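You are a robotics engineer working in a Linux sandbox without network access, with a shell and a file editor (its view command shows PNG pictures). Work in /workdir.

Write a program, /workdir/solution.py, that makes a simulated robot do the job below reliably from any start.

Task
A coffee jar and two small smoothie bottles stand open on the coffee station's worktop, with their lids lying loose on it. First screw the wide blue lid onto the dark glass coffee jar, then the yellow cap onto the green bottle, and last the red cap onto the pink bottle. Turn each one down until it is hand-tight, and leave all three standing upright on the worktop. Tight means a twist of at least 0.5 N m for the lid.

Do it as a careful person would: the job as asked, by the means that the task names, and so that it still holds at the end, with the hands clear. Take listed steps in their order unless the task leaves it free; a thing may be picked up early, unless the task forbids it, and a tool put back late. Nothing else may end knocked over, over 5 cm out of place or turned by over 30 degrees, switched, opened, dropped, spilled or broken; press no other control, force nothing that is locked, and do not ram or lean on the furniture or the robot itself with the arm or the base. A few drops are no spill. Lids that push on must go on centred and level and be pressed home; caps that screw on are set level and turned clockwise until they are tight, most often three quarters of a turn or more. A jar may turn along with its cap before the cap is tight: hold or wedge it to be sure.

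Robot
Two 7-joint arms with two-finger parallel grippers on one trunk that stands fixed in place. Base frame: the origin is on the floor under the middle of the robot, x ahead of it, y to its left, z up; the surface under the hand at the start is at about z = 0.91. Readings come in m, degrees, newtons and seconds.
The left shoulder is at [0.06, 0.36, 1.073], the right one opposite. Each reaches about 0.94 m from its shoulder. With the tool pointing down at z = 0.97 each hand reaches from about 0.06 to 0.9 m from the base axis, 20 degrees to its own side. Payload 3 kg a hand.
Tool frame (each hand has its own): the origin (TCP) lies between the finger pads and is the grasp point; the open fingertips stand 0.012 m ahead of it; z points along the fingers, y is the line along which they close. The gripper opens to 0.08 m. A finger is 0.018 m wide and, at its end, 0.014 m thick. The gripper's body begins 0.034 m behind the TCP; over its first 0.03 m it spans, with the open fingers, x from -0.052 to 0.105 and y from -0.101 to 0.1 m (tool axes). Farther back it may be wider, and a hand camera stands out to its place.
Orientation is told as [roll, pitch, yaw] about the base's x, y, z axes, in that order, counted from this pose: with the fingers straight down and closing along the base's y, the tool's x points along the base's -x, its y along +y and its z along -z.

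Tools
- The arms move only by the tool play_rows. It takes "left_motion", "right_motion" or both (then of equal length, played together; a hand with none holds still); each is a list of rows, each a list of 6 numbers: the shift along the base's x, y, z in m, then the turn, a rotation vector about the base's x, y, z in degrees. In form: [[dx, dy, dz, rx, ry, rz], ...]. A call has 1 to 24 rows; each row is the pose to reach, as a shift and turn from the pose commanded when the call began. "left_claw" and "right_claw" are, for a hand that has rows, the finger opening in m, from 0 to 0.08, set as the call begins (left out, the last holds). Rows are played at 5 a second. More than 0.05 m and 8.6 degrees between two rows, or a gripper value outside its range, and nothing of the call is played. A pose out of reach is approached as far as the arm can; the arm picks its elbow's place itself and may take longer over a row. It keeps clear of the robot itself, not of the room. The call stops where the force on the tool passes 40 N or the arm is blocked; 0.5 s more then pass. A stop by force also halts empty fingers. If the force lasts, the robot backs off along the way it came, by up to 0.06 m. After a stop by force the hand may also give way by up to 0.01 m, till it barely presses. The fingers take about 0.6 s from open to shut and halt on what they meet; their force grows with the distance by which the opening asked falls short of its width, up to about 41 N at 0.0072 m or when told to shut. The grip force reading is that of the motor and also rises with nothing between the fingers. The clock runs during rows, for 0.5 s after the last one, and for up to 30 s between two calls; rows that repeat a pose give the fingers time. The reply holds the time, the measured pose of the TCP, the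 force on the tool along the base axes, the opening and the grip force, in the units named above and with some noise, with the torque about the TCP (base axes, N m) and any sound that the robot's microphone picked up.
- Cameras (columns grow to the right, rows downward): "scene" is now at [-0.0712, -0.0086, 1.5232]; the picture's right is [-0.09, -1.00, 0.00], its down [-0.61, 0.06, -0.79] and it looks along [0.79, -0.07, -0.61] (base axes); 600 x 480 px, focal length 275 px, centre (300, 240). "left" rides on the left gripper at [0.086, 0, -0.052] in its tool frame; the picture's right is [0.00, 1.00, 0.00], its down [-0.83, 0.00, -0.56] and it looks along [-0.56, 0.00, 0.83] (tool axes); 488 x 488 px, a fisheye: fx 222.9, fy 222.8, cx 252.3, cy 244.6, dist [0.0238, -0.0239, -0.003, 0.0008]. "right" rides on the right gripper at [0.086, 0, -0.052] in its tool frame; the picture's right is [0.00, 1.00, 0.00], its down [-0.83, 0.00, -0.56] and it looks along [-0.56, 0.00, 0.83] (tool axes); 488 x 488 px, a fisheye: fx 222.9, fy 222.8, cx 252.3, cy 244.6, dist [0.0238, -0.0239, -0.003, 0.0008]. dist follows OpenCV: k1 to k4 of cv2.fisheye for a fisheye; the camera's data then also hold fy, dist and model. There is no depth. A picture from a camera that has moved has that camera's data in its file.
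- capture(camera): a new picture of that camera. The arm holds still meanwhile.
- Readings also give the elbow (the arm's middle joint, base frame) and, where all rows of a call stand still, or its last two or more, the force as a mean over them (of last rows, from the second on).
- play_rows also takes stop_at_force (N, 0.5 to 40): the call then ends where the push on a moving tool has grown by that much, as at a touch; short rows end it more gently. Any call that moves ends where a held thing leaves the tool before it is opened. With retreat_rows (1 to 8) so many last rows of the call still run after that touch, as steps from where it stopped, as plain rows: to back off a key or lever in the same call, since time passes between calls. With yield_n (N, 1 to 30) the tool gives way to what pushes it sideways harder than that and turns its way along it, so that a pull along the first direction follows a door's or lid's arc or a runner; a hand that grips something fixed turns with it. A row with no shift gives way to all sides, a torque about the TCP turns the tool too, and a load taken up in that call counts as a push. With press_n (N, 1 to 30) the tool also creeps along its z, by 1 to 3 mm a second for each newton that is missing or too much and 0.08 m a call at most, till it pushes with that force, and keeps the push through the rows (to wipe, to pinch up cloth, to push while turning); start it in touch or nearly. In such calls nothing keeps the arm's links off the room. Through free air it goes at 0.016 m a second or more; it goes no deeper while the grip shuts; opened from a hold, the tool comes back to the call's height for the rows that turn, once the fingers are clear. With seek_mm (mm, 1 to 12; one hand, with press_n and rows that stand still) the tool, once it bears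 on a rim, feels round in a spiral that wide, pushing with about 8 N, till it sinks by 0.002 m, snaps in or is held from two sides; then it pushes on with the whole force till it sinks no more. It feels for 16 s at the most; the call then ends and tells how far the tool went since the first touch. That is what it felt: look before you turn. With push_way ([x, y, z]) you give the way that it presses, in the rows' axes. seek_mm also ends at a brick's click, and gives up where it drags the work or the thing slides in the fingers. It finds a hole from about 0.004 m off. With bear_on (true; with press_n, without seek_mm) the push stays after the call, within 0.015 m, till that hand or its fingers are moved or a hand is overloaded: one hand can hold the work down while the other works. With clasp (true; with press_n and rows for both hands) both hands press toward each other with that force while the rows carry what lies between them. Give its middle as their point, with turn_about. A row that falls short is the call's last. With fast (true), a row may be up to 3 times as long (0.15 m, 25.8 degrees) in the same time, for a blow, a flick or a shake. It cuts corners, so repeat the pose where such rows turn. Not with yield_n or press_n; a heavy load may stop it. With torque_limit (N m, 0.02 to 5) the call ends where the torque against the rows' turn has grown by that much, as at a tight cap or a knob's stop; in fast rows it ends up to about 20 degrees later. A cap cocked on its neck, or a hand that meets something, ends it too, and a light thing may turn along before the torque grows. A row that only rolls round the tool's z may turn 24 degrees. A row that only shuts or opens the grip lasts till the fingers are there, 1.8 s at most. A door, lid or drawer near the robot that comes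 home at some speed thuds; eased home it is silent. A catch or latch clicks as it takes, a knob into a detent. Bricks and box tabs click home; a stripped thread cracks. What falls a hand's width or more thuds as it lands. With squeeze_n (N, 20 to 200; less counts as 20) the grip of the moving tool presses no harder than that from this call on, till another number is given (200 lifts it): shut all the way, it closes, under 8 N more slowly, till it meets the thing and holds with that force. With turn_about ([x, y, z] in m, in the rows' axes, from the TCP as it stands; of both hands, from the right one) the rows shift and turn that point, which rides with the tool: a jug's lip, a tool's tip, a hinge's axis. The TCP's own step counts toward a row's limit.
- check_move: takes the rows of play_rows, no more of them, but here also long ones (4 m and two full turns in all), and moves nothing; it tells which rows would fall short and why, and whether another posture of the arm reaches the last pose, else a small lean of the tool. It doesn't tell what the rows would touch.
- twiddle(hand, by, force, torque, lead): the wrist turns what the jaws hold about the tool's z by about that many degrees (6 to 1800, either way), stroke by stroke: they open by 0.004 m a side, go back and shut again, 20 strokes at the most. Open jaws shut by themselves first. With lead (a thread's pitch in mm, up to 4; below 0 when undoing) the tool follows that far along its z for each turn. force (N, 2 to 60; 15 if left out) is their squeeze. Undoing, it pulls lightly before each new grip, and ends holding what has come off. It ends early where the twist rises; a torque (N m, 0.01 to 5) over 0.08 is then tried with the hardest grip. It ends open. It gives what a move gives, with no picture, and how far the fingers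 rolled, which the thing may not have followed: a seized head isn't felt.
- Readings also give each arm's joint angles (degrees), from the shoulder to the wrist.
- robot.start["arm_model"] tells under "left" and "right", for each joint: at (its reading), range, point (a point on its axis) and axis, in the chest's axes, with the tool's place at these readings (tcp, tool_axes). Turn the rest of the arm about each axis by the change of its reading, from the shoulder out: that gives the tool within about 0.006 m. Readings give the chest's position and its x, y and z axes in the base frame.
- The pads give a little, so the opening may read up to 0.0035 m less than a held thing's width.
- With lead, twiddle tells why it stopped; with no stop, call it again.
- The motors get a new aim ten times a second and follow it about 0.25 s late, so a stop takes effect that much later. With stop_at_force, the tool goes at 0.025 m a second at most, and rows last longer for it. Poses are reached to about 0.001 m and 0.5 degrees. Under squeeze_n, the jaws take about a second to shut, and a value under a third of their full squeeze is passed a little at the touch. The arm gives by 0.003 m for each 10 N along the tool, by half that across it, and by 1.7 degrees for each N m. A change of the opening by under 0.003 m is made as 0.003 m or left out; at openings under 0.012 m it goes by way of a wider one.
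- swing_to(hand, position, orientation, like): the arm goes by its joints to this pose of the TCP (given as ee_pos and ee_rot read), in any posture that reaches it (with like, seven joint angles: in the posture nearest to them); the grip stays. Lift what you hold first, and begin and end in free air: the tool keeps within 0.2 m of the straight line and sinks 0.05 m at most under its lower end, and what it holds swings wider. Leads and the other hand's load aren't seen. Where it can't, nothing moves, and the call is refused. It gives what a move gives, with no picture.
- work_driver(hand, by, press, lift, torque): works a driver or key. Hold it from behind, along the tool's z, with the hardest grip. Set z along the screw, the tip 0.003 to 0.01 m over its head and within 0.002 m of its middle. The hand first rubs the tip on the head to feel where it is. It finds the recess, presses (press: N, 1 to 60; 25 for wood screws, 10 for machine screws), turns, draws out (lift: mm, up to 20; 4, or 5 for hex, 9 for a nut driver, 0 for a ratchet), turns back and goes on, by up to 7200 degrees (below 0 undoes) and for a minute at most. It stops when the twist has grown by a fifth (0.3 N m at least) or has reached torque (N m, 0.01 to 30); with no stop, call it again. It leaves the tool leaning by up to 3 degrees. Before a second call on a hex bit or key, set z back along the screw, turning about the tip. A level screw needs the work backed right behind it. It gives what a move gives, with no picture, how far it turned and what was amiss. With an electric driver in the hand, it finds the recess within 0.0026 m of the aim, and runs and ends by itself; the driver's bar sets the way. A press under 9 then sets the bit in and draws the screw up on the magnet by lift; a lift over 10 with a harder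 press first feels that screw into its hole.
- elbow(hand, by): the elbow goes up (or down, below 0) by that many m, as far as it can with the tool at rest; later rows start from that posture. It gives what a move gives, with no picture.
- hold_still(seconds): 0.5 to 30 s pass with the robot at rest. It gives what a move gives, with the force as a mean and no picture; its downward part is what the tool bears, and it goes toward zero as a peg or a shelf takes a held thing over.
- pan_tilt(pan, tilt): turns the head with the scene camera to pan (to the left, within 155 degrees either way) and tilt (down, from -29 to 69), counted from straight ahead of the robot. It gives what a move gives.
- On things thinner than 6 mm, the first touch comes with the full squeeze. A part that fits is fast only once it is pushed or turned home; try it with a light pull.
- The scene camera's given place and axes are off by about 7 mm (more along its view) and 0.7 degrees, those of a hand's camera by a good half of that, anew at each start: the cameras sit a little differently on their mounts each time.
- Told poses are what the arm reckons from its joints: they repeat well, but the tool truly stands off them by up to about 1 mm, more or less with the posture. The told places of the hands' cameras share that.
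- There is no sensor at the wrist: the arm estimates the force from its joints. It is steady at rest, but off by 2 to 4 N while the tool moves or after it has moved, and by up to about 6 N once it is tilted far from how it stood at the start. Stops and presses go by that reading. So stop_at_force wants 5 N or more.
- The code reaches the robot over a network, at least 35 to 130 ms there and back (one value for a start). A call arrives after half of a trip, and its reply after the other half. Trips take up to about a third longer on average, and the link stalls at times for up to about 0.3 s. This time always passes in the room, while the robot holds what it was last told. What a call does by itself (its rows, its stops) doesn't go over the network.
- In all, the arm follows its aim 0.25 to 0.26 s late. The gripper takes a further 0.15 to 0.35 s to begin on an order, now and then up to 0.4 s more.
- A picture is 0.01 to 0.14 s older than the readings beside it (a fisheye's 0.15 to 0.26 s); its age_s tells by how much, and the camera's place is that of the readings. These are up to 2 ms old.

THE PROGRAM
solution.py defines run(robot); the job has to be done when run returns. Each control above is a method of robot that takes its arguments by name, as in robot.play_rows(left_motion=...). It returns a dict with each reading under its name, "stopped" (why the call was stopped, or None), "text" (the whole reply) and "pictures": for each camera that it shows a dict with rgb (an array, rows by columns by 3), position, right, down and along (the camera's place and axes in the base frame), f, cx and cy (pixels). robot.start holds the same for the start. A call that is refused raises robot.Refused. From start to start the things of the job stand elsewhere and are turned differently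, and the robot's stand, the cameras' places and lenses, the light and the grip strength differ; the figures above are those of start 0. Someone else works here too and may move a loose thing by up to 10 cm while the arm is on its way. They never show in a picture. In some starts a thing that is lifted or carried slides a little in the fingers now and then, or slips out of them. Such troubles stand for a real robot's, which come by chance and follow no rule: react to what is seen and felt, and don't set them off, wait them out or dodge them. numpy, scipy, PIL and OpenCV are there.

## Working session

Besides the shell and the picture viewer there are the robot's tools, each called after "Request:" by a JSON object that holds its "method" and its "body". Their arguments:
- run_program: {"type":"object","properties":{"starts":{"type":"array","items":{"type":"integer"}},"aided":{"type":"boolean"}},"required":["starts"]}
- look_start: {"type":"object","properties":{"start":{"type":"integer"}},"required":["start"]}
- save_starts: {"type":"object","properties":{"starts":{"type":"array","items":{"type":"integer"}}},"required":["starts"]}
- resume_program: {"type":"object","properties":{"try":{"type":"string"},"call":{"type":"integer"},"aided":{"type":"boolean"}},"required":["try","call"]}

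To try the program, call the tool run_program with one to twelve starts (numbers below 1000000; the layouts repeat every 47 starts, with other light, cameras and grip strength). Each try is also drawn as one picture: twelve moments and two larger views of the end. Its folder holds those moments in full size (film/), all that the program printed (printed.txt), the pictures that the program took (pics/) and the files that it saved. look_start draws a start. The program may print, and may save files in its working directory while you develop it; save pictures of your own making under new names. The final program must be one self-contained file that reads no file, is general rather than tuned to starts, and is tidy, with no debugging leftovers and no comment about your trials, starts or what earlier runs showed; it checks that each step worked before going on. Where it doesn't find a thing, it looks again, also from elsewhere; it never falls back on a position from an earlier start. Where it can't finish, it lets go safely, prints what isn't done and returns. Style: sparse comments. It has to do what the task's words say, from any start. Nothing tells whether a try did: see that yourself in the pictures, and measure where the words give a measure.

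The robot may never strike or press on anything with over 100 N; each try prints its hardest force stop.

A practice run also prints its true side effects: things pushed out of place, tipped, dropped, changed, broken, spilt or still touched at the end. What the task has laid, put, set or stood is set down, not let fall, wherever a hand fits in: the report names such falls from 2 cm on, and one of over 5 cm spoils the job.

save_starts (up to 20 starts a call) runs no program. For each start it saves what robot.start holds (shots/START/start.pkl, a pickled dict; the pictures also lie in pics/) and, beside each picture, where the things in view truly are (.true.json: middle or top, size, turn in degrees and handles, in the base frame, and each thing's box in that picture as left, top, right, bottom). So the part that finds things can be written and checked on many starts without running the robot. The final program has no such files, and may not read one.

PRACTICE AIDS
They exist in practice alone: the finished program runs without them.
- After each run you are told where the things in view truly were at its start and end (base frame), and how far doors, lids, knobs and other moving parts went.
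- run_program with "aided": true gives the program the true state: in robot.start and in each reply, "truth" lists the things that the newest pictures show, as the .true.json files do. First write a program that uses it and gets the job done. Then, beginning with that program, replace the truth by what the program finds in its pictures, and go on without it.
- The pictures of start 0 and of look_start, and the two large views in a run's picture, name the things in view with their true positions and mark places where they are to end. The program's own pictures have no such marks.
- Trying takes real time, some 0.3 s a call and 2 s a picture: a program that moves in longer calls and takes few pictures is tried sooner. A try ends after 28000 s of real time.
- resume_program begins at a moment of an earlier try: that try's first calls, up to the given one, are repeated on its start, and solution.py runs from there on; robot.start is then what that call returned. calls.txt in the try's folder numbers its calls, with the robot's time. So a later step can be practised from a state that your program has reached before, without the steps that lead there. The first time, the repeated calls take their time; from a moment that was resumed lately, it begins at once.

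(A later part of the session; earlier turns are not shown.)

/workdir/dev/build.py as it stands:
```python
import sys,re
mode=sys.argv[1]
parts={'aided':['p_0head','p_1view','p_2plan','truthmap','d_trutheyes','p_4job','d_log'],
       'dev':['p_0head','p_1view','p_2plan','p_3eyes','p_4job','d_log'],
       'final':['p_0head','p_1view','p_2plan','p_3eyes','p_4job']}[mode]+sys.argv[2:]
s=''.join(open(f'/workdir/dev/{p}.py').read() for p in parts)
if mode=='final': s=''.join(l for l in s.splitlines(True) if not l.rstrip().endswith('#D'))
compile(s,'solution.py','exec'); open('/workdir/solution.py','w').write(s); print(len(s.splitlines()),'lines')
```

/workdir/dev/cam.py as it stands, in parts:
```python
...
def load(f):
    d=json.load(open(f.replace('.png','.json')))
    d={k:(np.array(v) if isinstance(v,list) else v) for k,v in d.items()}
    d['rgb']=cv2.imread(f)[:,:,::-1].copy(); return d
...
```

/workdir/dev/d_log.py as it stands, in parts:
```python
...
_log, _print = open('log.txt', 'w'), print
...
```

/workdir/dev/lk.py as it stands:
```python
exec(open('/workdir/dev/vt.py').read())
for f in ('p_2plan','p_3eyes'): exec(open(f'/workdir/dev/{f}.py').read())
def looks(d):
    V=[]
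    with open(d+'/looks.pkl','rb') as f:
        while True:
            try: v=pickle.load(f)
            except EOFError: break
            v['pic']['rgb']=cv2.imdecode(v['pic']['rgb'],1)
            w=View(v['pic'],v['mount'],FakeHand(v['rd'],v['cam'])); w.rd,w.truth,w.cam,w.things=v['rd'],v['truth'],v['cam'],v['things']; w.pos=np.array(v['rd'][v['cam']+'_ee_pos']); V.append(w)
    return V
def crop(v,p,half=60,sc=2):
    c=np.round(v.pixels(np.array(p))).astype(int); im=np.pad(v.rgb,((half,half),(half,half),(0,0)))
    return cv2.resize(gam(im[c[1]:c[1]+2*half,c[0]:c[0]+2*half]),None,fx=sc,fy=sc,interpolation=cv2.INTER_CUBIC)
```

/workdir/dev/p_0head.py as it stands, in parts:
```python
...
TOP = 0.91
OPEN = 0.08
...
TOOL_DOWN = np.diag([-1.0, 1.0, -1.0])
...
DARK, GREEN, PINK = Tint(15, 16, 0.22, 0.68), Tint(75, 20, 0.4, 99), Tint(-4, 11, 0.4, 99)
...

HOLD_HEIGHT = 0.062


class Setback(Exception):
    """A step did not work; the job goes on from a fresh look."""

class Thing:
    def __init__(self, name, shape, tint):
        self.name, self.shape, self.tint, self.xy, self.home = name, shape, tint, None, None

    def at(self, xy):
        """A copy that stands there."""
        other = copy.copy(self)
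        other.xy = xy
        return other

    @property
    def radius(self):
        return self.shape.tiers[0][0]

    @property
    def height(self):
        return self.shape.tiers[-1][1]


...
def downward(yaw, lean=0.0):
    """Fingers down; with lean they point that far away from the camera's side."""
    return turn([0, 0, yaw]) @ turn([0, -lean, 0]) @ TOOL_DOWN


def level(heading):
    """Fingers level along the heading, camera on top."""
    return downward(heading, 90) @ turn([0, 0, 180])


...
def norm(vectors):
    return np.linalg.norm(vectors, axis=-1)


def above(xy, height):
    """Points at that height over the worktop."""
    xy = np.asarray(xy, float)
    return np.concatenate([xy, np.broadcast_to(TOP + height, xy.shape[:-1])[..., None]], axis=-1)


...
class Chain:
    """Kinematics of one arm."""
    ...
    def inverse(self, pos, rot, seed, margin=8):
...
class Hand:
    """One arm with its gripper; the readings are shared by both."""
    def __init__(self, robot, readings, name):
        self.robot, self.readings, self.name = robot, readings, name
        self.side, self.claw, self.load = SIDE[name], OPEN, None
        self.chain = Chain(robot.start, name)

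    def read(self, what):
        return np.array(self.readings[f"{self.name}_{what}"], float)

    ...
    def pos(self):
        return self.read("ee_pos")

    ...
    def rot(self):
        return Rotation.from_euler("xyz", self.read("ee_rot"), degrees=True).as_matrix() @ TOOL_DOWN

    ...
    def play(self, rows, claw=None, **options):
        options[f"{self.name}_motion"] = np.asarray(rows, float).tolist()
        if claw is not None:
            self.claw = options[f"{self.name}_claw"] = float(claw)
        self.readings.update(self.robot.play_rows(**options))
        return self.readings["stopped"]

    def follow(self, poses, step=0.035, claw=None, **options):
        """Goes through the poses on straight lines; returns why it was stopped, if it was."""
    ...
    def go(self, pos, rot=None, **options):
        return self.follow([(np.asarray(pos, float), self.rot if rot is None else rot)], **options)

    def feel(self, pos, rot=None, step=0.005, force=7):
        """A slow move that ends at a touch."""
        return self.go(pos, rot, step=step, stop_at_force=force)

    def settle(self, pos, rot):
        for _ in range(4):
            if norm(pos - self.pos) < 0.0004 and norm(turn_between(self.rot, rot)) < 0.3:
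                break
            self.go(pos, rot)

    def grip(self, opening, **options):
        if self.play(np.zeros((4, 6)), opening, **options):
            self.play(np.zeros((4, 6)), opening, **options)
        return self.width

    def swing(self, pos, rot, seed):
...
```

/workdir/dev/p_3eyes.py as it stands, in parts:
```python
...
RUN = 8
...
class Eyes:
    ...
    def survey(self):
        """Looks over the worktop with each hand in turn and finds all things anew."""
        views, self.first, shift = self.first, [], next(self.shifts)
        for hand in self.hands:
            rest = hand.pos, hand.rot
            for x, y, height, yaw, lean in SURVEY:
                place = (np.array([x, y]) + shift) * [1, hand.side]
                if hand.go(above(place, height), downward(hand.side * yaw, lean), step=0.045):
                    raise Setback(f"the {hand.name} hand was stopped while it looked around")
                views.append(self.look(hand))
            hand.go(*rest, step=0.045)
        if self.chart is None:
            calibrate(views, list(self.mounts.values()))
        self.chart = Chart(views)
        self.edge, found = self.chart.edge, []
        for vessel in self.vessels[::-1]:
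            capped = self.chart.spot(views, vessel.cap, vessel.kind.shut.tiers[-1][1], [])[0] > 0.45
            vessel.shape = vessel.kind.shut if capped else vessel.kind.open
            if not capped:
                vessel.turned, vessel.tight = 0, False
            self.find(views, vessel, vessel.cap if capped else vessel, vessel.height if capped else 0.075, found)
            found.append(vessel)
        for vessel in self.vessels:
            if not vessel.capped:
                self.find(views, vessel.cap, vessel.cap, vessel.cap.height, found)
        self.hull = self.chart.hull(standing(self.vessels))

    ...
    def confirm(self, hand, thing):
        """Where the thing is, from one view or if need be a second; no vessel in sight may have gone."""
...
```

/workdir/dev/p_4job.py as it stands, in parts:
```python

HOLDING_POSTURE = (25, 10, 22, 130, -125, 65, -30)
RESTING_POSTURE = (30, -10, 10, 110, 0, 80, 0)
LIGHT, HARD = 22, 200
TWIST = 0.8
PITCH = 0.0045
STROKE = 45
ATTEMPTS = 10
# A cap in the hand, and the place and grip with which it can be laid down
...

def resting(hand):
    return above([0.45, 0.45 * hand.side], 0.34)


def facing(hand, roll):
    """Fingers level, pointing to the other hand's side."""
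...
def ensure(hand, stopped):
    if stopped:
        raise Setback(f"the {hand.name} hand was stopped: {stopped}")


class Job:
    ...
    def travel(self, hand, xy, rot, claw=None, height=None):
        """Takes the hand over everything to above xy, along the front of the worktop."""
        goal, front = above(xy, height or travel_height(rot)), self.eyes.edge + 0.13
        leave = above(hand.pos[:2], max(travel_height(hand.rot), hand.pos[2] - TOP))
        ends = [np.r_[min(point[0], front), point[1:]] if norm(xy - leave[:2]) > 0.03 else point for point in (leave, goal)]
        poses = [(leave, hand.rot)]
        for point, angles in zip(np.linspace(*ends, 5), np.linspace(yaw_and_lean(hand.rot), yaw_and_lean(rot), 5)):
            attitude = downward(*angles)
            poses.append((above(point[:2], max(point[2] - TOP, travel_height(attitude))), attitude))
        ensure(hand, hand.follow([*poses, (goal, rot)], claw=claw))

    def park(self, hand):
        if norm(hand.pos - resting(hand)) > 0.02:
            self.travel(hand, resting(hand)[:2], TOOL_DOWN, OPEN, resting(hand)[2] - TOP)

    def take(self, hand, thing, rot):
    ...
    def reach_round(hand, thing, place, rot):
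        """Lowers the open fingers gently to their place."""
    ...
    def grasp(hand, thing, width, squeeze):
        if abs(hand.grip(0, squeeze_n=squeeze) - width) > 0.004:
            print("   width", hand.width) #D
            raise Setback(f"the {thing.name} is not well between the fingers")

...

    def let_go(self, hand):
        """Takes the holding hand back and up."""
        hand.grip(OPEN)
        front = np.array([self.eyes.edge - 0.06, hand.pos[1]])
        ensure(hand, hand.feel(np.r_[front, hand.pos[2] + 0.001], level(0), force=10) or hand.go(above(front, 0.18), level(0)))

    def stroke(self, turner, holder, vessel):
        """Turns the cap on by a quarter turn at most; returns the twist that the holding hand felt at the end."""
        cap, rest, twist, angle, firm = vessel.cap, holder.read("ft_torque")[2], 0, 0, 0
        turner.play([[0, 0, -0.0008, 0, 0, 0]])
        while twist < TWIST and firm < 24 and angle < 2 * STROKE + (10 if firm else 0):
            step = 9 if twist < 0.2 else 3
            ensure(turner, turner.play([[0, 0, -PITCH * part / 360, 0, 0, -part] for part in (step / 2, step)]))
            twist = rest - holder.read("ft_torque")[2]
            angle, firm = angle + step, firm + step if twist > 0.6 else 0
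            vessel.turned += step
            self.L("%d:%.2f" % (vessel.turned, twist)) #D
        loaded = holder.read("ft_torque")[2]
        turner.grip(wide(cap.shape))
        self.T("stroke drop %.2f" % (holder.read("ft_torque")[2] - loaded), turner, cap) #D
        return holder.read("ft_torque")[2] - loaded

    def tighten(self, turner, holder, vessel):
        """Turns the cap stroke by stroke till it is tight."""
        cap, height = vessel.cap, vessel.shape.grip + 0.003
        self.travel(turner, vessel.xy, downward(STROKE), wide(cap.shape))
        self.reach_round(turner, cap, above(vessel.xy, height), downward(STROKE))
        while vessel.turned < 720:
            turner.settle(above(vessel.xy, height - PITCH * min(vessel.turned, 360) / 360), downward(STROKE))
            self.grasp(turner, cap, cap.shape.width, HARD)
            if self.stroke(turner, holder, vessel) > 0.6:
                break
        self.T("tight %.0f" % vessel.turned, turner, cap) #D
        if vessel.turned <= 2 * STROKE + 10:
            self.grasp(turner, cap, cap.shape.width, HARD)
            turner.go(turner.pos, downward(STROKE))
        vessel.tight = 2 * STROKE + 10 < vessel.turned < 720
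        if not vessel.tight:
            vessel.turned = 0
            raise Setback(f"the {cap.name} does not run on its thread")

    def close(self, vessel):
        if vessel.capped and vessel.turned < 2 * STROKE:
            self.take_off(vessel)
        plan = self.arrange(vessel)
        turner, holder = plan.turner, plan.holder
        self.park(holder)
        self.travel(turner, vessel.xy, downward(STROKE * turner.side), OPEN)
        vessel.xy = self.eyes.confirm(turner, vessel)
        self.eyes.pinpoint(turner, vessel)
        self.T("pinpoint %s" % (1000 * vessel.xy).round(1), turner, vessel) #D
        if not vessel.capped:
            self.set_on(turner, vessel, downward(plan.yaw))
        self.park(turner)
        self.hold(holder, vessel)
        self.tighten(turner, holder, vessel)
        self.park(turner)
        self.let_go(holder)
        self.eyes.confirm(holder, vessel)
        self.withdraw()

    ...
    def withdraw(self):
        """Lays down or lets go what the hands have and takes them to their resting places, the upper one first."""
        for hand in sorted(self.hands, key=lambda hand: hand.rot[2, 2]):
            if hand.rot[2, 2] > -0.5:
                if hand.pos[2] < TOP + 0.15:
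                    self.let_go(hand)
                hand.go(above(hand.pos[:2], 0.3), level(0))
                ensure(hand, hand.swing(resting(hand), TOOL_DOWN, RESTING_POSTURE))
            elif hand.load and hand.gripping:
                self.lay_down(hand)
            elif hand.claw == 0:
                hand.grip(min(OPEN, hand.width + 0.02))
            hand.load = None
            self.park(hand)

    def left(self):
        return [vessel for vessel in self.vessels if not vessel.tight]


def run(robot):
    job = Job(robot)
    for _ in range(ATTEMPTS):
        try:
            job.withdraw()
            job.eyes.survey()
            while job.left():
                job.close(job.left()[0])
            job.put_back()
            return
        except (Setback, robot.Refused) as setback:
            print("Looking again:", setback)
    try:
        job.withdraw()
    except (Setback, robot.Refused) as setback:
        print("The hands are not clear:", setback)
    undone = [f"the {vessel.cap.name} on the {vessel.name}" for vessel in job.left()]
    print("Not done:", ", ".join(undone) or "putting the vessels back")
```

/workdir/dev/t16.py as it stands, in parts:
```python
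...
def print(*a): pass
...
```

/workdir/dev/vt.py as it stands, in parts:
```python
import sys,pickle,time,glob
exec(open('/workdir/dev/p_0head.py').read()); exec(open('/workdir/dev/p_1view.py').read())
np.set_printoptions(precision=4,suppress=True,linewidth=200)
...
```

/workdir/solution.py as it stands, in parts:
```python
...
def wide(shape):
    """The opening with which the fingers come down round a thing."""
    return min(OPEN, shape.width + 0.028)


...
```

Request:
{"method": "resume_program", "body": {"try": "027_start6", "call": 678, "aided": true}}

```text
start 6: the program ran to its end; ended at 942 s after 26 calls; force stops 0; side effects: smoothie bottle is still touched; picture: runs/034_start6/film.png
truly, at the start (base frame, m): coffee jar middle [0.735, -0.074, 0.991], turned 76.0 degrees; smoothie bottle middle [0.67, 0.036, 0.984], turned -178.0 degrees; smoothie bottle middle [0.778, 0.188, 0.984], turned 58.0 degrees; lid middle [0.64, -0.17, 0.923], turned 90.0 degrees; lid middle [0.63, -0.04, 0.917], turned 90.0 degrees; pod coffee brewer lid middle [0.916, 0.295, 1.156], turned to -0.0 degrees (shut 0.0, open 100.0); slice of bread middle [0.676, 0.36, 0.923]; side plate middle [0.675, 0.36, 0.92], turned 90.0 degrees; kettle switch middle [0.889, -0.117, 0.948], turned to 0.0 degrees (shut 0.0, open 14.0); kettle lid middle [0.987, -0.065, 1.125], turned to -0.0 degrees (shut 0.0, open 82.0); lid middle [0.63, 0.15, 0.917], turned 90.0 degrees; coffee pod middle [0.69, 0.48, 0.928], turned -90.0 degrees; sugar bowl lid middle [0.835, 0.075, 0.986], turned 90.0 degrees; coffee pod middle [0.67, 0.54, 0.928], turned -90.0 degrees; kettle middle [0.986, -0.093, 1.024], turned -90.0 degrees; sugar bowl middle [0.835, 0.075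, 0.942], turned 90.0 degrees
truly, at the end (base frame, m): coffee jar middle [0.742, -0.067, 0.991], turned 73.0 degrees; smoothie bottle middle [0.623, 0.251, 0.984], turned -178.0 degrees; smoothie bottle middle [0.605, -0.034, 0.985], turned 58.0 degrees; lid middle [0.602, -0.035, 1.055], turned 123.0 degrees; lid middle [0.742, -0.067, 1.063], turned -153.0 degrees; sugar bowl lid middle [0.845, 0.085, 0.986], turned 82.0 degrees; sugar bowl middle [0.845, 0.085, 0.942], turned 82.0 degrees; lid middle [0.623, 0.251, 1.054], turned -180.0 degrees; kettle lid middle [0.987, -0.065, 1.125], turned to -0.0 degrees (shut 0.0, open 82.0); kettle middle [0.986, -0.093, 1.024], turned -90.0 degrees; kettle base middle [0.986, -0.062, 0.921], turned -90.0 degrees; slice of bread middle [0.675, 0.361, 0.923]; side plate middle [0.675, 0.361, 0.92], turned 91.0 degrees; top coffee station drawer middle [0.813, 0.279, 0.787], slid to 0.0 (shut 0.0, open 0.475); pod coffee brewer lid middle [0.916, 0.295, 1.156], turned to -0.0 degrees (shut 0.0, open 100.0)
truly, parts that move: pod coffee brewer lid turns from 0 (shut) to 100 (open) degrees: -0 at the start, -0 to -0 on the way, -0 at the end; kettle switch turns from 0 (shut) to 14 (open) degrees: 0 at the start, 0 to 0 on the way, 0 at the end; kettle lid turns from 0 (shut) to 82 (open) degrees: -0 at the start, -0 to -0 on the way, -0 at the end; top coffee station drawer slides from 0 (shut) to 475 (open) mm: 0 at the start, 0 to 0 on the way, 0 at the end
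start w54.6 [-2.7 0.3 0.3] Tz-0.03 [-3 0 0] y55 t0
grip w54.6 [-0.5 -2.7 0.1] Tz-0.01 [-2 -1 0] y55 t0
open w59.7 [-0.3 -0.7 -1.6] Tz-0.27 [-3 -2 0] y56 t0
open w65.1 [0.9 2.7 0.4] Tz-0.39 [-3 -4 0] y56 t0
yaw 6 None w65.1 [2.9 4.8 0.6] Tz-0.39 [-5 -6 0] y61 t0
yaw 12 None w65.1 [4.3 4.2 -0.2] Tz-0.60 [-7 -7 0] y66 t1
yaw 18 None w65.1 [4.4 6.3 -0.6] Tz-0.90 [-7 -7 0] y69 t1
yaw 0 None w65.4 [3.3 1.7 -0.9] Tz0.51 [-6 -6 0] y64 t0
yaw -6 None w65.4 [-1.2 2.4 0.6] Tz0.28 [-6 -5 0] y56 t1
yaw -12 None w66.0 [-9.9 -0.3 3.7] Tz0.82 [-5 -4 0] y50 t1
yaw -18 None w66.0 [-18 -1 2.2] Tz0.71 [-4 -4 0] y44 t1
yaw 0 None w66.0 [-18.4 -1.2 6] Tz-0.16 [-7 -7 0] y60 t1
open w80.1 [-1.9 -0.2 0.4] Tz0.05 [-13 -13 1] y58 t2
```

```bash
cd /workdir; cat > dev/delta.py <<'EOF'
import re,sys,glob
for d in sorted(glob.glob('runs/%s_start*'%sys.argv[1])):
    try: L=open(d+'/log.txt').read().splitlines()
    except OSError: continue
    out=[]
    for i,l in enumerate(L):
        if ' holds ' in l: h=l
        if ' tight ' in l:
            def g(l):
                r={m[0]:(m[1],int(m[2])) for m in re.findall(r'([csl])\[([^\]]*)\] y(-?\d+)',l)}
                return r.get('s') or r.get('c'), r.get('l')
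            (v0,l0),(v1,l1)=g(h),g(l)
            drop=re.search(r'drop (\S+)',L[i-1])[1]
            if not(v0 and v1 and l0 and l1): out.append('? drop '+drop); continue
            dv=(v1[1]-v0[1]+180)%360-180
            out.append('%s%s N%s ph%d D%d slip%d drop%s'%(h.split()[1],h.split()[2][0],re.search(r'w\S+/(\d+)',h)[1],v0[1]%30,(-(l1[1]-l0[1])+dv)%360,dv,drop))
    print(d[9:],' | '.join(out))
EOF
python dev/delta.py 027; python dev/delta.py 026
```

```text
start0 lc N41 ph1 D270 slip0 drop1.03 | rg N41 ph0 D269 slip-3 drop0.67 | rp N40 ph7 D261 slip0 drop0.88
start10 lc N40 ph4 D271 slip0 drop1.43 | lg N40 ph6 D270 slip0 drop1.01 | rp N40 ph15 D266 slip0 drop0.99
start11 lc N39 ph18 D269 slip-1 drop0.67 | rg N39 ph7 D270 slip0 drop1.32 | rp N38 ph7 D263 slip0 drop0.93
start12 lc N27 ph14 D270 slip0 drop1.43 | lg N26 ph11 D270 slip0 drop0.91 | rp N27 ph4 D266 slip0 drop1.12
start13 lc N38 ph13 D270 slip0 drop1.29 | rg N38 ph11 D270 slip0 drop1.22 | rp N38 ph24 D264 slip0 drop0.93
start14 lc N45 ph8 D270 slip1 drop1.30
start2 
start20 lc N36 ph3 D266 slip0 drop0.80 | lg N36 ph13 D267 slip0 drop0.65 | rp N36 ph15 D263 slip0 drop0.65
start4 lc N35 ph15 D271 slip0 drop1.10 | lg N35 ph2 D270 slip-17 drop0.95 | lp N35 ph7 D262 slip0 drop0.77
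start5 lc N34 ph26 D283 slip-10 drop0.91 | rg N33 ph6 D270 slip0 drop0.74 | lp N34 ph27 D263 slip-12 drop0.87
start6 lc N34 ph16 D269 slip-2 drop1.01 | rg N33 ph2 D270 slip0 drop0.79 | rp N33 ph28 D267 slip-3 drop0.83
start7 rc N34 ph15 D270 slip-1 drop1.05 | lg N34 ph5 D271 slip-5 drop0.89 | rp N34 ph6 D262 slip0 drop0.82
start1 lc N32 ph28 D270 slip-1 drop0.89 | lg N31 ph14 D268 slip1 drop0.61 | lp N32 ph14 D266 slip0 drop0.84
start17 lc N37 ph26 D266 slip0 drop0.63 | lg N37 ph20 D270 slip-5 drop0.97 | lp N36 ph17 D262 slip-1 drop0.70
start25 lc N37 ph27 D271 slip-7 drop0.98 | rg N37 ph29 D265 slip0 drop0.72
start3 lc N32 ph19 D270 slip-3 drop1.01 | rg N32 ph27 D268 slip0 drop0.69 | lp N32 ph15 D262 slip0 drop0.81
start30 rc N45 ph3 D269 slip0 drop0.92 | lg N44 ph18 D270 slip-3 drop1.05 | rp N44 ph15 D263 slip0 drop1.04
start9 lc N28 ph1 D271 slip-1 drop1.22 | rg N28 ph15 D270 slip0 drop0.74 | lp N28 ph15 D265 slip0 drop0.88
```

```bash
cd /workdir; cat > dev/x8.py <<'EOF'


def run(robot):
    rd = dict(robot.start); h = Hand(robot, rd, 'right'); h.claw = 0; u = Hand(robot, rd, 'left')
    def Y():
        T = {t['name']: t for t in robot.capture(camera=h.name)['truth'] if norm(t['centre'][:2] - np.array([.62, -.02])) < .04}
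        return T
    T = Y(); _print(T['lid'])
    def S(tag):
        rd.update(robot.hold_still(seconds=0.5))
        T = Y()
        _print('%s D%.1f b%.1f z%.1f H%.2f U%.2f|' % (tag, (30 - T['lid']['yaw'] + T['smoothie bottle']['yaw'] - 58) % 360, T['smoothie bottle']['yaw'], T['lid']['centre'][2] * 1000 - 1000, h.read('ft_torque')[2], u.read('ft_torque')[2]), end=' ')
    S('start')
    u.grip(0, squeeze_n=200); S('grip')
    for k in range(12): u.play([[0, 0, 0, 0, 0, 3.5]]); S('b')
    u.grip(0.06); S('rel'); u.grip(0); _print()
    for k in range(24): u.play([[0, 0, 0, 0, 0, -2.5]]); S('f')
    u.grip(0.06); S('rel')
EOF
python dev/build.py dev x8
```

```text
1310 lines
```

Request:
{"method": "resume_program", "body": {"try": "027_start6", "call": 678, "aided": true}}

```text
start 6: the program ran to its end; ended at 1008 s after 121 calls; force stops 0; side effects: smoothie bottle is still touched; picture: runs/035_start6/film.png
truly, at the start (base frame, m): coffee jar middle [0.735, -0.074, 0.991], turned 76.0 degrees; smoothie bottle middle [0.67, 0.036, 0.984], turned -178.0 degrees; smoothie bottle middle [0.778, 0.188, 0.984], turned 58.0 degrees; lid middle [0.64, -0.17, 0.923], turned 90.0 degrees; lid middle [0.63, -0.04, 0.917], turned 90.0 degrees; pod coffee brewer lid middle [0.916, 0.295, 1.156], turned to -0.0 degrees (shut 0.0, open 100.0); slice of bread middle [0.676, 0.36, 0.923]; side plate middle [0.675, 0.36, 0.92], turned 90.0 degrees; kettle switch middle [0.889, -0.117, 0.948], turned to 0.0 degrees (shut 0.0, open 14.0); kettle lid middle [0.987, -0.065, 1.125], turned to -0.0 degrees (shut 0.0, open 82.0); lid middle [0.63, 0.15, 0.917], turned 90.0 degrees; coffee pod middle [0.69, 0.48, 0.928], turned -90.0 degrees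; sugar bowl lid middle [0.835, 0.075, 0.986], turned 90.0 degrees; coffee pod middle [0.67, 0.54, 0.928], turned -90.0 degrees; kettle middle [0.986, -0.093, 1.024], turned -90.0 degrees; sugar bowl middle [0.835, 0.075, 0.942], turned 90.0 degrees
truly, at the end (base frame, m): coffee jar middle [0.742, -0.067, 0.991], turned 73.0 degrees; smoothie bottle middle [0.623, 0.251, 0.984], turned -178.0 degrees; smoothie bottle middle [0.615, -0.021, 0.984], turned 54.0 degrees; lid middle [0.616, -0.021, 1.054], turned 115.0 degrees; lid middle [0.742, -0.067, 1.063], turned -153.0 degrees; sugar bowl lid middle [0.845, 0.085, 0.986], turned 82.0 degrees; sugar bowl middle [0.845, 0.085, 0.942], turned 82.0 degrees; lid middle [0.623, 0.251, 1.054], turned -180.0 degrees; kettle base middle [0.986, -0.062, 0.921], turned -90.0 degrees; kettle middle [0.986, -0.093, 1.024], turned -90.0 degrees; kettle lid middle [0.987, -0.065, 1.125], turned to -0.0 degrees (shut 0.0, open 82.0); slice of bread middle [0.675, 0.361, 0.923]; side plate middle [0.675, 0.361, 0.92], turned 91.0 degrees; top coffee station drawer middle [0.813, 0.279, 0.787], slid to 0.0 (shut 0.0, open 0.475); pod coffee brewer lid middle [0.916, 0.295, 1.156], turned to -0.0 degrees (shut 0.0, open 100.0)
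truly, parts that move: pod coffee brewer lid turns from 0 (shut) to 100 (open) degrees: -0 at the start, -0 to -0 on the way, -0 at the end; kettle switch turns from 0 (shut) to 14 (open) degrees: 0 at the start, 0 to 0 on the way, 0 at the end; kettle lid turns from 0 (shut) to 82 (open) degrees: -0 at the start, -0 to -0 on the way, -0 at the end; top coffee station drawer slides from 0 (shut) to 475 (open) mm: 0 at the start, 0 to 0 on the way, 0 at the end
{'name': 'lid', 'centre': [0.615, -0.021, 1.054], 'size': [0.041, 0.041, 0.015], 'yaw': 120.0, 'tilt': 0, 'foot_top_z': [1.047, 1.062]}
start D267.0 b55.0 z54.0 H-0.03 U0.06| grip D267.0 b55.0 z54.0 H-0.05 U0.04| b D267.0 b58.0 z54.0 H0.40 U-0.38| b D266.0 b59.0 z54.0 H0.61 U-0.62| b D266.0 b59.0 z54.0 H0.49 U-0.49| b D267.0 b60.0 z54.0 H0.50 U-0.73| b D266.0 b61.0 z54.0 H0.74 U-0.91| b D266.0 b61.0 z54.0 H0.79 U-0.87| b D263.0 b61.0 z54.0 H0.90 U-0.91| b D259.0 b61.0 z54.0 H0.62 U-0.82| b D256.0 b61.0 z55.0 H0.50 U-0.73| b D251.0 b60.0 z55.0 H0.33 U-0.56| b D247.0 b60.0 z55.0 H0.22 U-0.25| b D243.0 b60.0 z55.0 H-0.01 U-0.08| rel D243.0 b60.0 z54.0 H-0.13 U0.05| 
f D244.0 b59.0 z54.0 H0.00 U-0.18| f D247.0 b59.0 z54.0 H-0.12 U0.03| f D249.0 b59.0 z54.0 H-0.16 U0.12| f D250.0 b58.0 z54.0 H-0.24 U0.30| f D252.0 b58.0 z54.0 H-0.30 U0.42| f D255.0 b58.0 z54.0 H-0.35 U0.48| f D255.0 b58.0 z54.0 H-0.37 U0.52| f D258.0 b58.0 z54.0 H-0.49 U0.55| f D259.0 b57.0 z54.0 H-0.57 U0.62| f D261.0 b57.0 z54.0 H-0.60 U0.69| f D263.0 b56.0 z54.0 H-0.64 U0.73| f D264.0 b56.0 z54.0 H-0.69 U0.73| f D266.0 b55.0 z54.0 H-0.53 U0.74| f D266.0 b53.0 z54.0 H-0.50 U0.68| f D268.0 b53.0 z54.0 H-0.71 U0.82| f D270.0 b53.0 z54.0 H-0.82 U0.91| f D271.0 b52.0 z54.0 H-0.88 U0.95| f D271.0 b52.0 z54.0 H-0.98 U1.10| f D272.0 b53.0 z54.0 H-0.79 U0.86|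 f D272.0 b53.0 z54.0 H-0.64 U0.76| f D271.0 b53.0 z54.0 H-0.59 U0.75| f D271.0 b53.0 z54.0 H-0.55 U0.70| f D271.0 b53.0 z54.0 H-0.43 U0.61| f D271.0 b53.0 z54.0 H-0.41 U0.56| rel D271.0 b54.0 z54.0 H0.07 U-0.06|
```

```bash
cd /workdir
cat > dev/delta.py <<'EOF'
import re,sys,glob
import numpy as np
def vec(s): return np.array(s.split(),float)
def g(l):
    p=vec(re.search(r' p\[([^\]]*)\]',l)[1])
    r={m[0]:(vec(m[1])+p,int(m[2])) for m in re.findall(r'([csl])\[([^\]]*)\] y(-?\d+)',l)}
    return p, r.get('s') or r.get('c'), r.get('l')
for d in sorted(glob.glob('runs/%s_start*'%sys.argv[1])):
    try: L=open(d+'/log.txt').read().splitlines()
    except OSError: continue
    out=[]
    for i,l in enumerate(L):
        if ' holds ' in l: h=l
        if ' tight ' in l:
            (p0,v0,l0),(p1,v1,l1)=g(h),g(l)
            drop=re.search(r'drop (\S+)',L[i-1])[1]
            if not(v0 and v1 and l0 and l1): out.append('? drop '+drop); continue
            dv=(v1[1]-v0[1]+180)%360-180
            out.append('%s%s N%s ph%d D%d s%d T%s x%.0f>%.0f'%(h.split()[1],h.split()[2][0],re.search(r'w\S+/(\d+)',h)[1],v0[1]%30,(-(l1[1]-l0[1])+dv)%360,dv,drop,(v0[0]-p0)[0],(v1[0]-p0)[0]))
    print(d[9:],' | '.join(out))
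EOF
python dev/delta.py 027; head -c 600 runs/027_start13/calls.txt; grep -A14 "gre holds" runs/027_start13/log.txt | cut -c1-260
```

```text
start0 lc N41 ph1 D270 s0 T1.03 x8>8 | rg N41 ph0 D269 s-3 T0.67 x0>-1 | rp N40 ph7 D261 s0 T0.88 x1>1
start10 lc N40 ph4 D271 s0 T1.43 x7>8 | lg N40 ph6 D270 s0 T1.01 x3>2 | rp N40 ph15 D266 s0 T0.99 x0>0
start11 lc N39 ph18 D269 s-1 T0.67 x11>11 | rg N39 ph7 D270 s0 T1.32 x1>1 | rp N38 ph7 D263 s0 T0.93 x3>4
start12 lc N27 ph14 D270 s0 T1.43 x7>7 | lg N26 ph11 D270 s0 T0.91 x1>1 | rp N27 ph4 D266 s0 T1.12 x-0>-0
start13 lc N38 ph13 D270 s0 T1.29 x8>9 | rg N38 ph11 D270 s0 T1.22 x2>0 | rp N38 ph24 D264 s0 T0.93 x2>-2
start14 lc N45 ph8 D270 s1 T1.30 x9>9
start2 
start20 lc N36 ph3 D266 s0 T0.80 x8>8 | lg N36 ph13 D267 s0 T0.65 x2>2 | rp N36 ph15 D263 s0 T0.65 x0>0
start4 lc N35 ph15 D271 s0 T1.10 x9>8 | lg N35 ph2 D270 s-17 T0.95 x2>2 | lp N35 ph7 D262 s0 T0.77 x2>3
start5 lc N34 ph26 D283 s-10 T0.91 x7>8 | rg N33 ph6 D270 s0 T0.74 x3>3 | lp N34 ph27 D263 s-12 T0.87 x0>-0
start6 lc N34 ph16 D269 s-2 T1.01 x8>7 | rg N33 ph2 D270 s0 T0.79 x-1>-1 | rp N33 ph28 D267 s-3 T0.83 x-0>-3
start7 rc N34 ph15 D270 s-1 T1.05 x6>6 | lg N34 ph5 D271 s-5 T0.89 x0>0 | rp N34 ph6 D262 s0 T0.82 x-0>-0
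1 3.6 s play_rows
2 6.3 s play_rows
3 8.9 s play_rows
4 9.9 s hold_still
5 9.9 s capture
6 11.5 s play_rows
7 12.6 s hold_still
8 12.6 s capture
9 16.6 s play_rows
10 17.6 s hold_still
11 17.7 s capture
12 19.8 s play_rows
13 20.8 s hold_still
14 20.9 s capture
15 23.2 s play_rows
16 24.2 s hold_still
17 24.3 s capture
18 26.6 s play_rows
19 29.1 s play_rows
20 30.2 s hold_still
21 30.2 s capture
22 31.8 s play_rows
23 32.8 s hold_still
24 32.9 s capture
25 37.0 s play_rows
26 38.1 s hold_still
27 38.1 s capture
28 40.2 s play_rows
29 41.3 s hold_still
30 41.3 s capture
31 43.7 s play_rows
32  542 r gre holds p[621.5 32 971.9] F[1.1 -1.6 1.4] w52.6/38 s[1.5 0 12.1] y-19 t0 l[1.5 0 85.1] y30 t0
9:0.05 18:0.02 27:0.03 36:0.03 45:0.02 54:0.01 63:0.02 72:-0.04 81:-0.04 90:-0.03  565 l yel stroke drop -0.02 p[622.9 31.2 1058.9] F[0.9 -1.4 0.9] w67.8/0 
99:0.02 108:0.00 117:-0.01 126:0.05 135:-0.05 144:-0.05 153:-0.01 162:-0.03 171:-0.03 180:-0.03  582 l yel stroke drop -0.06 p[623 29.9 1058.9] F[3.2 -0.8 0.7] w67.4/0 
189:0.02 198:0.01 207:0.05 216:0.08 225:0.00 234:-0.09 243:-0.03 252:0.12 261:0.30 264:0.39 267:0.45 270:0.43  604 l yel stroke drop 0.50 p[623.3 30.1 1057.5] F[-0.1 -1 -0.7] w67.8/0 
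279:1.17  614 l yel stroke drop 1.22 p[623.9 32.1 1057.1] F[1.4 0.3 1.6] w67.4/0 
 614 l yel tight 279 p[623.9 32.1 1057.1] F[1.4 0.3 1.6] w67.4/0 s[-1.9 -0.1 -73.1] y-19 t0 l[-1.9 -1.1 -3.1] y120 t0
     eyes 31 gre [623.3 32] sight [1.1 -12.7] 0.33 0.01 0.0 
     eyes 32 gre [623.3 32] sight [1.1 -12.7] 0.36 0.01 0.0 
Looking again: the green bottle is not where it was
     eyes 42 pin [716 160] 0.59 second 0.14
     eyes 42 gre [624 20] 0.74 second 0.26
     eyes 42 cof [780 -152] 0.71 second 0.18
     eyes 42 red [628 100] 0.7 second 0.01
   plan pink bottle 343 ('green bottle', array([0.724, -0.26]))
     eyes 43 gre [624 19.6] sight [-0.8 0.7] 0.53 0.0 0.0 
```

```bash
cd /workdir; cat > dev/x7.py <<'EOF'


def run(robot):
    rd = dict(robot.start); h = Hand(robot, rd, 'right'); h.claw = 0; u = Hand(robot, rd, 'left')
    def S(tag):
        T = [t for t in robot.capture(camera=h.name)['truth'] if t['name'] == 'smoothie bottle' and norm(t['centre'][:2] - np.array([.62, -.02])) < .15]
        _print(tag, 'w%.1f' % (h.width * 1000), h.read('force').round(), h.read('ft_torque').round(1), *['%s t%d' % (((t['centre'] - h.pos) * 1000).round(0), t['tilt']) for t in T])
    S('start')
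    p, r = h.pos, h.rot
    u.grip(0, squeeze_n=200); _print(u.rot[:, 1].round(2))
    h.grip(0.07); S('open')
    q = u.pos
    for d in ((8, 0), (16, 0), (24, 0), (0, 0), (-8, 0), (-16, 0), (0, 0), (0, 8), (0, 16), (0, 24), (0, 0), (0, -8), (0, -16), (0, -24), (0, 0)):
        st = u.go(q + np.r_[d, 0] / 1000, step=0.004); S('%s %s' % (d, st and st[:30]))
    h.grip(OPEN); S('open')
EOF
python dev/build.py dev x7
```

```text
1307 lines
```

Request:
{"method": "resume_program", "body": {"try": "027_start6", "call": 678, "aided": true}}

```text
start 6: the program ran to its end; ended at 953 s after 36 calls; force stops 0; side effects: smoothie bottle/cap is still touched; picture: runs/036_start6/film.png
truly, at the start (base frame, m): coffee jar middle [0.735, -0.074, 0.991], turned 76.0 degrees; smoothie bottle middle [0.67, 0.036, 0.984], turned -178.0 degrees; smoothie bottle middle [0.778, 0.188, 0.984], turned 58.0 degrees; lid middle [0.64, -0.17, 0.923], turned 90.0 degrees; lid middle [0.63, -0.04, 0.917], turned 90.0 degrees; pod coffee brewer lid middle [0.916, 0.295, 1.156], turned to -0.0 degrees (shut 0.0, open 100.0); slice of bread middle [0.676, 0.36, 0.923]; side plate middle [0.675, 0.36, 0.92], turned 90.0 degrees; kettle switch middle [0.889, -0.117, 0.948], turned to 0.0 degrees (shut 0.0, open 14.0); kettle lid middle [0.987, -0.065, 1.125], turned to -0.0 degrees (shut 0.0, open 82.0); lid middle [0.63, 0.15, 0.917], turned 90.0 degrees; coffee pod middle [0.69, 0.48, 0.928], turned -90.0 degrees; sugar bowl lid middle [0.835, 0.075, 0.986], turned 90.0 degrees; coffee pod middle [0.67, 0.54, 0.928], turned -90.0 degrees; kettle middle [0.986, -0.093, 1.024], turned -90.0 degrees; sugar bowl middle [0.835, 0.075, 0.942], turned 90.0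 degrees
truly, at the end (base frame, m): coffee jar middle [0.742, -0.067, 0.991], turned 73.0 degrees; smoothie bottle middle [0.623, 0.251, 0.984], turned -178.0 degrees; smoothie bottle middle [0.614, -0.03, 0.985], turned 50.0 degrees; lid middle [0.612, -0.034, 1.055], turned 115.0 degrees; lid middle [0.742, -0.067, 1.063], turned -153.0 degrees; sugar bowl lid middle [0.845, 0.085, 0.986], turned 82.0 degrees; sugar bowl middle [0.845, 0.085, 0.942], turned 82.0 degrees; lid middle [0.623, 0.251, 1.054], turned -180.0 degrees; kettle base middle [0.986, -0.062, 0.921], turned -90.0 degrees; kettle middle [0.986, -0.093, 1.024], turned -90.0 degrees; slice of bread middle [0.675, 0.361, 0.923]; side plate middle [0.675, 0.361, 0.92], turned 91.0 degrees; top coffee station drawer middle [0.813, 0.279, 0.787], slid to 0.0 (shut 0.0, open 0.475)
truly, parts that move: pod coffee brewer lid turns from 0 (shut) to 100 (open) degrees: -0 at the start, -0 to -0 on the way, -0 at the end; kettle switch turns from 0 (shut) to 14 (open) degrees: 0 at the start, 0 to 0 on the way, 0 at the end; kettle lid turns from 0 (shut) to 82 (open) degrees: -0 at the start, -0 to -0 on the way, -0 at the end; top coffee station drawer slides from 0 (shut) to 475 (open) mm: 0 at the start, 0 to 0 on the way, 0 at the end
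start w54.6 [-3 0 0] [0.1 -0.3 -0] [-3 0 13] t0
[-0.54 0.84 0]
open w69.0 [-0 4 -1] [-0.2 -0.2 -0.4] [-4 -7 13] t0
(8, 0) None w69.0 [9 4 -1] [-0.2 0.6 -0.2] [-3 -8 12] t1
(16, 0) None w69.0 [20 5 -5] [-0.6 1.4 0.1] [-2 -7 13] t3
(24, 0) None w68.7 [27 5 -3] [-0.6 2.2 0.1] [-1 -7 12] t4
(0, 0) the arm fell short w68.4 [8 8 -3] [-0.5 0.7 -0.1] [-1 -7 13] t2
(-8, 0) None w68.7 [-7 6 -0] [-0.4 -0.3 -0.3] [-2 -6 13] t0
(-16, 0) None w69.3 [-22 3 0] [-0.3 -1.6 -0.5] [-3 -7 14] t2
(0, 0) None w69.6 [-12 1 -2] [-0.3 -1.5 -0.3] [-2 -8 13] t1
(0, 8) None w68.7 [-10 5 0] [-0.6 -0.9 -0.1] [-1 -7 13] t1
(0, 16) None w67.2 [-6 16 -1] [-1 -0.5 -0.1] [-1 -6 13] t1
(0, 24) None w71.4 [-4 11 0] [0 -0.3 0.3] [-3 9 15] t5
(0, 0) None w69.6 [-2 -0 1] [0.1 -0.1 0] [-5 1 12] t0
(0, -8) None w70.2 [-3 -5 -0] [0.2 -0.2 0.1] [-5 -8 12] t1
(0, -16) None w71.1 [-3 -10 -1] [0.2 -0.2 -0] [-4 -9 14] t4
(0, -24) None w72.3 [-3 -18 -2] [0.3 -0.2 0.1] [-5 -10 16] t10
(0, 0) None w69.9 [-1 -3 -2] [0.2 -0.3 0] [-4 -8 14] t3
open w80.1 [-3 -1 1] [0.1 -0.2 0.1] [-4 -9 13] t3
```

```bash
cd /workdir
cp dev/p_4job.py dev/old_p4b.py
python - <<'EOF'
import re
p='dev/p_4job.py'; s=open(p).read()
def rep(a,b):
    global s
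    assert s.count(a)==1,(s.count(a),a)
    s=s.replace(a,b)
rep('''HOLDING_POSTURE = (25, 10, 22, 130, -125, 65, -30)
RESTING_POSTURE = (30, -10, 10, 110, 0, 80, 0)
LIGHT, HARD = 22, 200
TWIST = 0.8
PITCH = 0.0045
STROKE = 45
''','''LIGHT, HARD = 22, 200
PITCH = 0.0045
STROKE = 55
''')
rep('''def resting(hand):
    return above([0.45, 0.45 * hand.side], 0.34)


''','')
rep('''        poses = [(leave, hand.rot)]
        for point''','''        poses = [(leave, hand.rot)]
        if claw not in (None, hand.claw) and leave[2] > hand.pos[2] + 0.01:
            ensure(hand, hand.follow(poses))
        for point''')
rep('''        if norm(hand.pos - resting(hand)) > 0.02:
            self.travel(hand, resting(hand)[:2], TOOL_DOWN, OPEN, resting(hand)[2] - TOP)
''','''        if norm(hand.pos - hand.rest) > 0.02:
            self.travel(hand, hand.rest[:2], TOOL_DOWN, OPEN, hand.rest[2] - TOP)
        hand.relax()
''')
rep('''    def let_go(self, hand):
        """Takes the holding hand back and up."""
''','''    def let_go(self, turner, holder, vessel):
        """Frees the holding hand while the other steadies the vessel. A finger that clings is drawn off sideways."""
        turner.go(turner.pos, TOOL_DOWN)
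        self.grasp(turner, vessel.cap, vessel.cap.shape.width, LIGHT)
        place, rot, rest = holder.pos, holder.rot, holder.read("force")[1]
        holder.grip(OPEN)
        aside = np.array([0, np.copysign(1, rest - holder.read("force")[1]), 0])
        self.T("x opened pull %.1f" % (holder.read("force")[1] - rest), holder, vessel) #D
        for reach in (0.016, 0.022, 0.028, -0.016, -0.022, -0.028, 0.034, -0.034):
            if not holder.feel(place - [0.035, 0, 0], rot, step=0.004, force=8):
                turner.grip(wide(vessel.cap.shape))
                return
            print("   CLING", reach, holder.read("force")) #D
            holder.go(place, rot)
            turner.grip(0, squeeze_n=HARD)
            holder.go(place + reach * aside, rot, step=0.004)
            self.T("x peeled", holder, vessel) #D
            holder.go(place, rot, step=0.004)
        turner.grip(wide(vessel.cap.shape))
        self.park(turner)
        raise Stuck(f"the {vessel.name} clings to the {holder.name} hand")

    def back_out(self, hand):
        """Takes the holding hand back and up."""
''')
a=s.index('    def stroke('); b=s.index('    def close(')
s=s[:a]+'''    def stroke(self, turner, holder, vessel):
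        """Turns the cap on as far as the wrist goes; true if the holding hand felt it come to its end."""
        rest, twists = holder.read("ft_torque")[2], [0]
        turner.play([[0, 0, -0.0008, 0, 0, 0]])
        end, ended = vessel.turned + 2 * STROKE, False
        while vessel.turned < end and not ended:
            step = 10 if twists[-1] < 0.2 else 3
            ensure(turner, turner.play([[0, 0, -PITCH * part / 360, 0, 0, -part] for part in (step / 2, step)]))
            vessel.turned += step
            twists.append(rest - holder.read("ft_torque")[2])
            # a stiff cap takes some steps more under a firm twist; in a weak grip the vessel turns along
            ended = any(np.count_nonzero(np.array(twists) > twist) >= steps for twist, steps in ((1.3, 1), (0.75, 5), (0.5, 15)))
            self.L("%d:%.2f" % (vessel.turned, twists[-1])) #D
        loaded = holder.read("ft_torque")[2]
        turner.grip(wide(vessel.cap.shape))
        self.T("stroke drop %.2f" % (holder.read("ft_torque")[2] - loaded), turner, vessel.cap) #D
        return ended and holder.read("ft_torque")[2] - loaded > 0.6

    def tighten(self, turner, holder, vessel):
        """Turns the cap stroke by stroke till it is tight."""
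        cap, height = vessel.cap, vessel.shape.grip + 0.003
        self.travel(turner, vessel.xy, downward(STROKE), wide(cap.shape))
        self.reach_round(turner, cap, above(vessel.xy, height), downward(STROKE))
        while vessel.turned < 900 and not vessel.tight:
            turner.settle(above(vessel.xy, height - PITCH * min(vessel.turned, 360) / 360), downward(STROKE))
            self.grasp(turner, cap, cap.shape.width, HARD)
            vessel.tight = self.stroke(turner, holder, vessel)
        self.T("tight %.0f" % vessel.turned, turner, cap) #D
        if vessel.turned < 3 * STROKE:
            vessel.tight = False
            self.grasp(turner, cap, cap.shape.width, HARD)
            turner.go(turner.pos, downward(STROKE))
            turner.grip(wide(cap.shape))
        if not vessel.tight:
            vessel.turned = 0

'''+s[b:]
rep('''        self.travel(turner, vessel.xy, downward(STROKE * turner.side), OPEN)''','''        self.travel(turner, vessel.xy, downward(45 * turner.side), OPEN)''')
rep('''        self.park(turner)
        self.let_go(holder)
        self.eyes.confirm(holder, vessel)
''','''        self.let_go(turner, holder, vessel)
        self.park(turner)
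        self.back_out(holder)
        if not vessel.tight:
            raise Setback(f"the {vessel.cap.name} does not run on its thread")
        self.eyes.confirm(holder, vessel)
''')
rep('''                    self.let_go(hand)
                hand.go(above(hand.pos[:2], 0.3), level(0))
                ensure(hand, hand.swing(resting(hand), TOOL_DOWN, RESTING_POSTURE))
''','''                    self.back_out(hand)
                self.swing_back(hand)
''')
rep('''            hand.load = None
            self.park(hand)

''','''            hand.load = None
            try:
                self.park(hand)
            except Setback:
                self.swing_back(hand)

    @staticmethod
    def swing_back(hand):
        hand.go(above(hand.pos[:2], 0.3))
        ensure(hand, hand.swing(hand.rest, TOOL_DOWN, RESTING_POSTURE))

''')
rep('''            print("Looking again:", setback)
    try:
        job.withdraw()
    except (Setback, robot.Refused) as setback:
        print("The hands are not clear:", setback)
''','''            print("Looking again:", setback)
        except Stuck as trouble:
            print("The hands are not clear:", trouble)
            break
    else:
        try:
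            job.withdraw()
        except (Setback, robot.Refused) as setback:
            print("The hands are not clear:", setback)
''')
open(p,'w').write(s)

p='dev/p_0head.py'; s=open(p).read()
rep('''HOLD_HEIGHT = 0.062
''','''HOLD_HEIGHT = 0.062
HOLDING_POSTURE = (25, 10, 22, 130, -125, 65, -30)
RESTING_POSTURE = (30, -10, 10, 110, 0, 80, 0)
''')
rep('''class Thing:
''','''class Stuck(Exception):
    """A hand cannot be taken away without harm."""


class Thing:
''')
rep('''        self.chain = Chain(robot.start, name)
''','''        self.chain, self.rest = Chain(robot.start, name), above([0.45, 0.45 * self.side], 0.34)
''')
s+='''
    def relax(self):
        """At the resting place, undoes the drift of the shoulder that long moves leave behind."""
        usual = self.chain.inverse(self.rest, TOOL_DOWN, RESTING_POSTURE)
        if abs(self.read("joint angles") - usual).max() > 20:
            self.swing(self.rest, TOOL_DOWN, RESTING_POSTURE)
'''
open(p,'w').write(s)

p='dev/p_3eyes.py'; s=open(p).read()
rep('''            rest = hand.pos, hand.rot
''','')
rep('''            hand.go(*rest, step=0.045)
''','''            if not hand.go(hand.rest, TOOL_DOWN, step=0.045):
                hand.relax()
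''')
open(p,'w').write(s)
EOF
grep -n "resting(" dev/p_*.py; python dev/build.py dev; python - <<'EOF'
import pickle,sys,numpy as np
sys.path.insert(0,'/workdir')
import os; os.chdir('/tmp')
import solution as S
st=pickle.load(open('/workdir/shots/0/start.pkl','rb'))
class R: start=st
for n in S.SIDE:
    h=S.Hand(R,dict(st),n); print(n,h.chain.inverse(h.rest,S.TOOL_DOWN,S.RESTING_POSTURE).round(), h.read('joint angles'), h.chain.limits.tolist())
EOF
python - <<'EOF'
import sys; sys.path.insert(0,'/workdir/dev')
from lk import looks
L=looks('027_start0') if True else None
for l in L[::3]: print(l['cam'], np.round(l['rd']['left_joint angles']).astype(int) if (np:=__import__('numpy')) else 0, np.round(l['rd']['right_joint angles']).astype(int))
EOF
```

```text
1337 lines
left [9 -29 -16 120 -8 88 -5] [15.8 -3.8 6.4 97.8 0.4 85.9 22.2] [[-164.0, 164.0], [-99.0, 99.0], [-164.0, 164.0], [6.0, 174.0], [-164.0, 164.0], [-33.0, 179.0], [-209.0, 119.0]]
right [9 -29 -16 120 -8 88 -5] [5.6 4.9 2.8 82.3 -0.2 92.8 8.4] [[-164.0, 164.0], [-99.0, 99.0], [-164.0, 164.0], [6.0, 174.0], [-164.0, 164.0], [-33.0, 179.0], [-209.0, 119.0]]Traceback (most recent call last):
  File "<stdin>", line 3, in <module>
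  File "/workdir/dev/lk.py", line 5, in looks
    with open(d+'/looks.pkl','rb') as f:
         ~~~~^^^^^^^^^^^^^^^^^^^^^
FileNotFoundError: [Errno 2] No such file or directory: '027_start0/looks.pkl'
```

```bash
cd /workdir; python - <<'EOF'
import sys, numpy as np; sys.path.insert(0,'/workdir/dev')
from lk import looks
for d in ('runs/027_start0','runs/027_start11'):
  L=looks(d)
  for i,l in enumerate(L):
    o='right' if l['cam']=='left' else 'left'
    if i%4==0: print(i, o, np.round(l['rd'][o+'_ee_pos'],2), np.round(l['rd'][o+'_joint angles']).astype(int), '| active', np.round(l['rd'][l['cam']+'_joint angles']).astype(int))
EOF
```

```text
Traceback (most recent call last):
  File "<stdin>", line 6, in <module>
TypeError: 'View' object is not subscriptable
```

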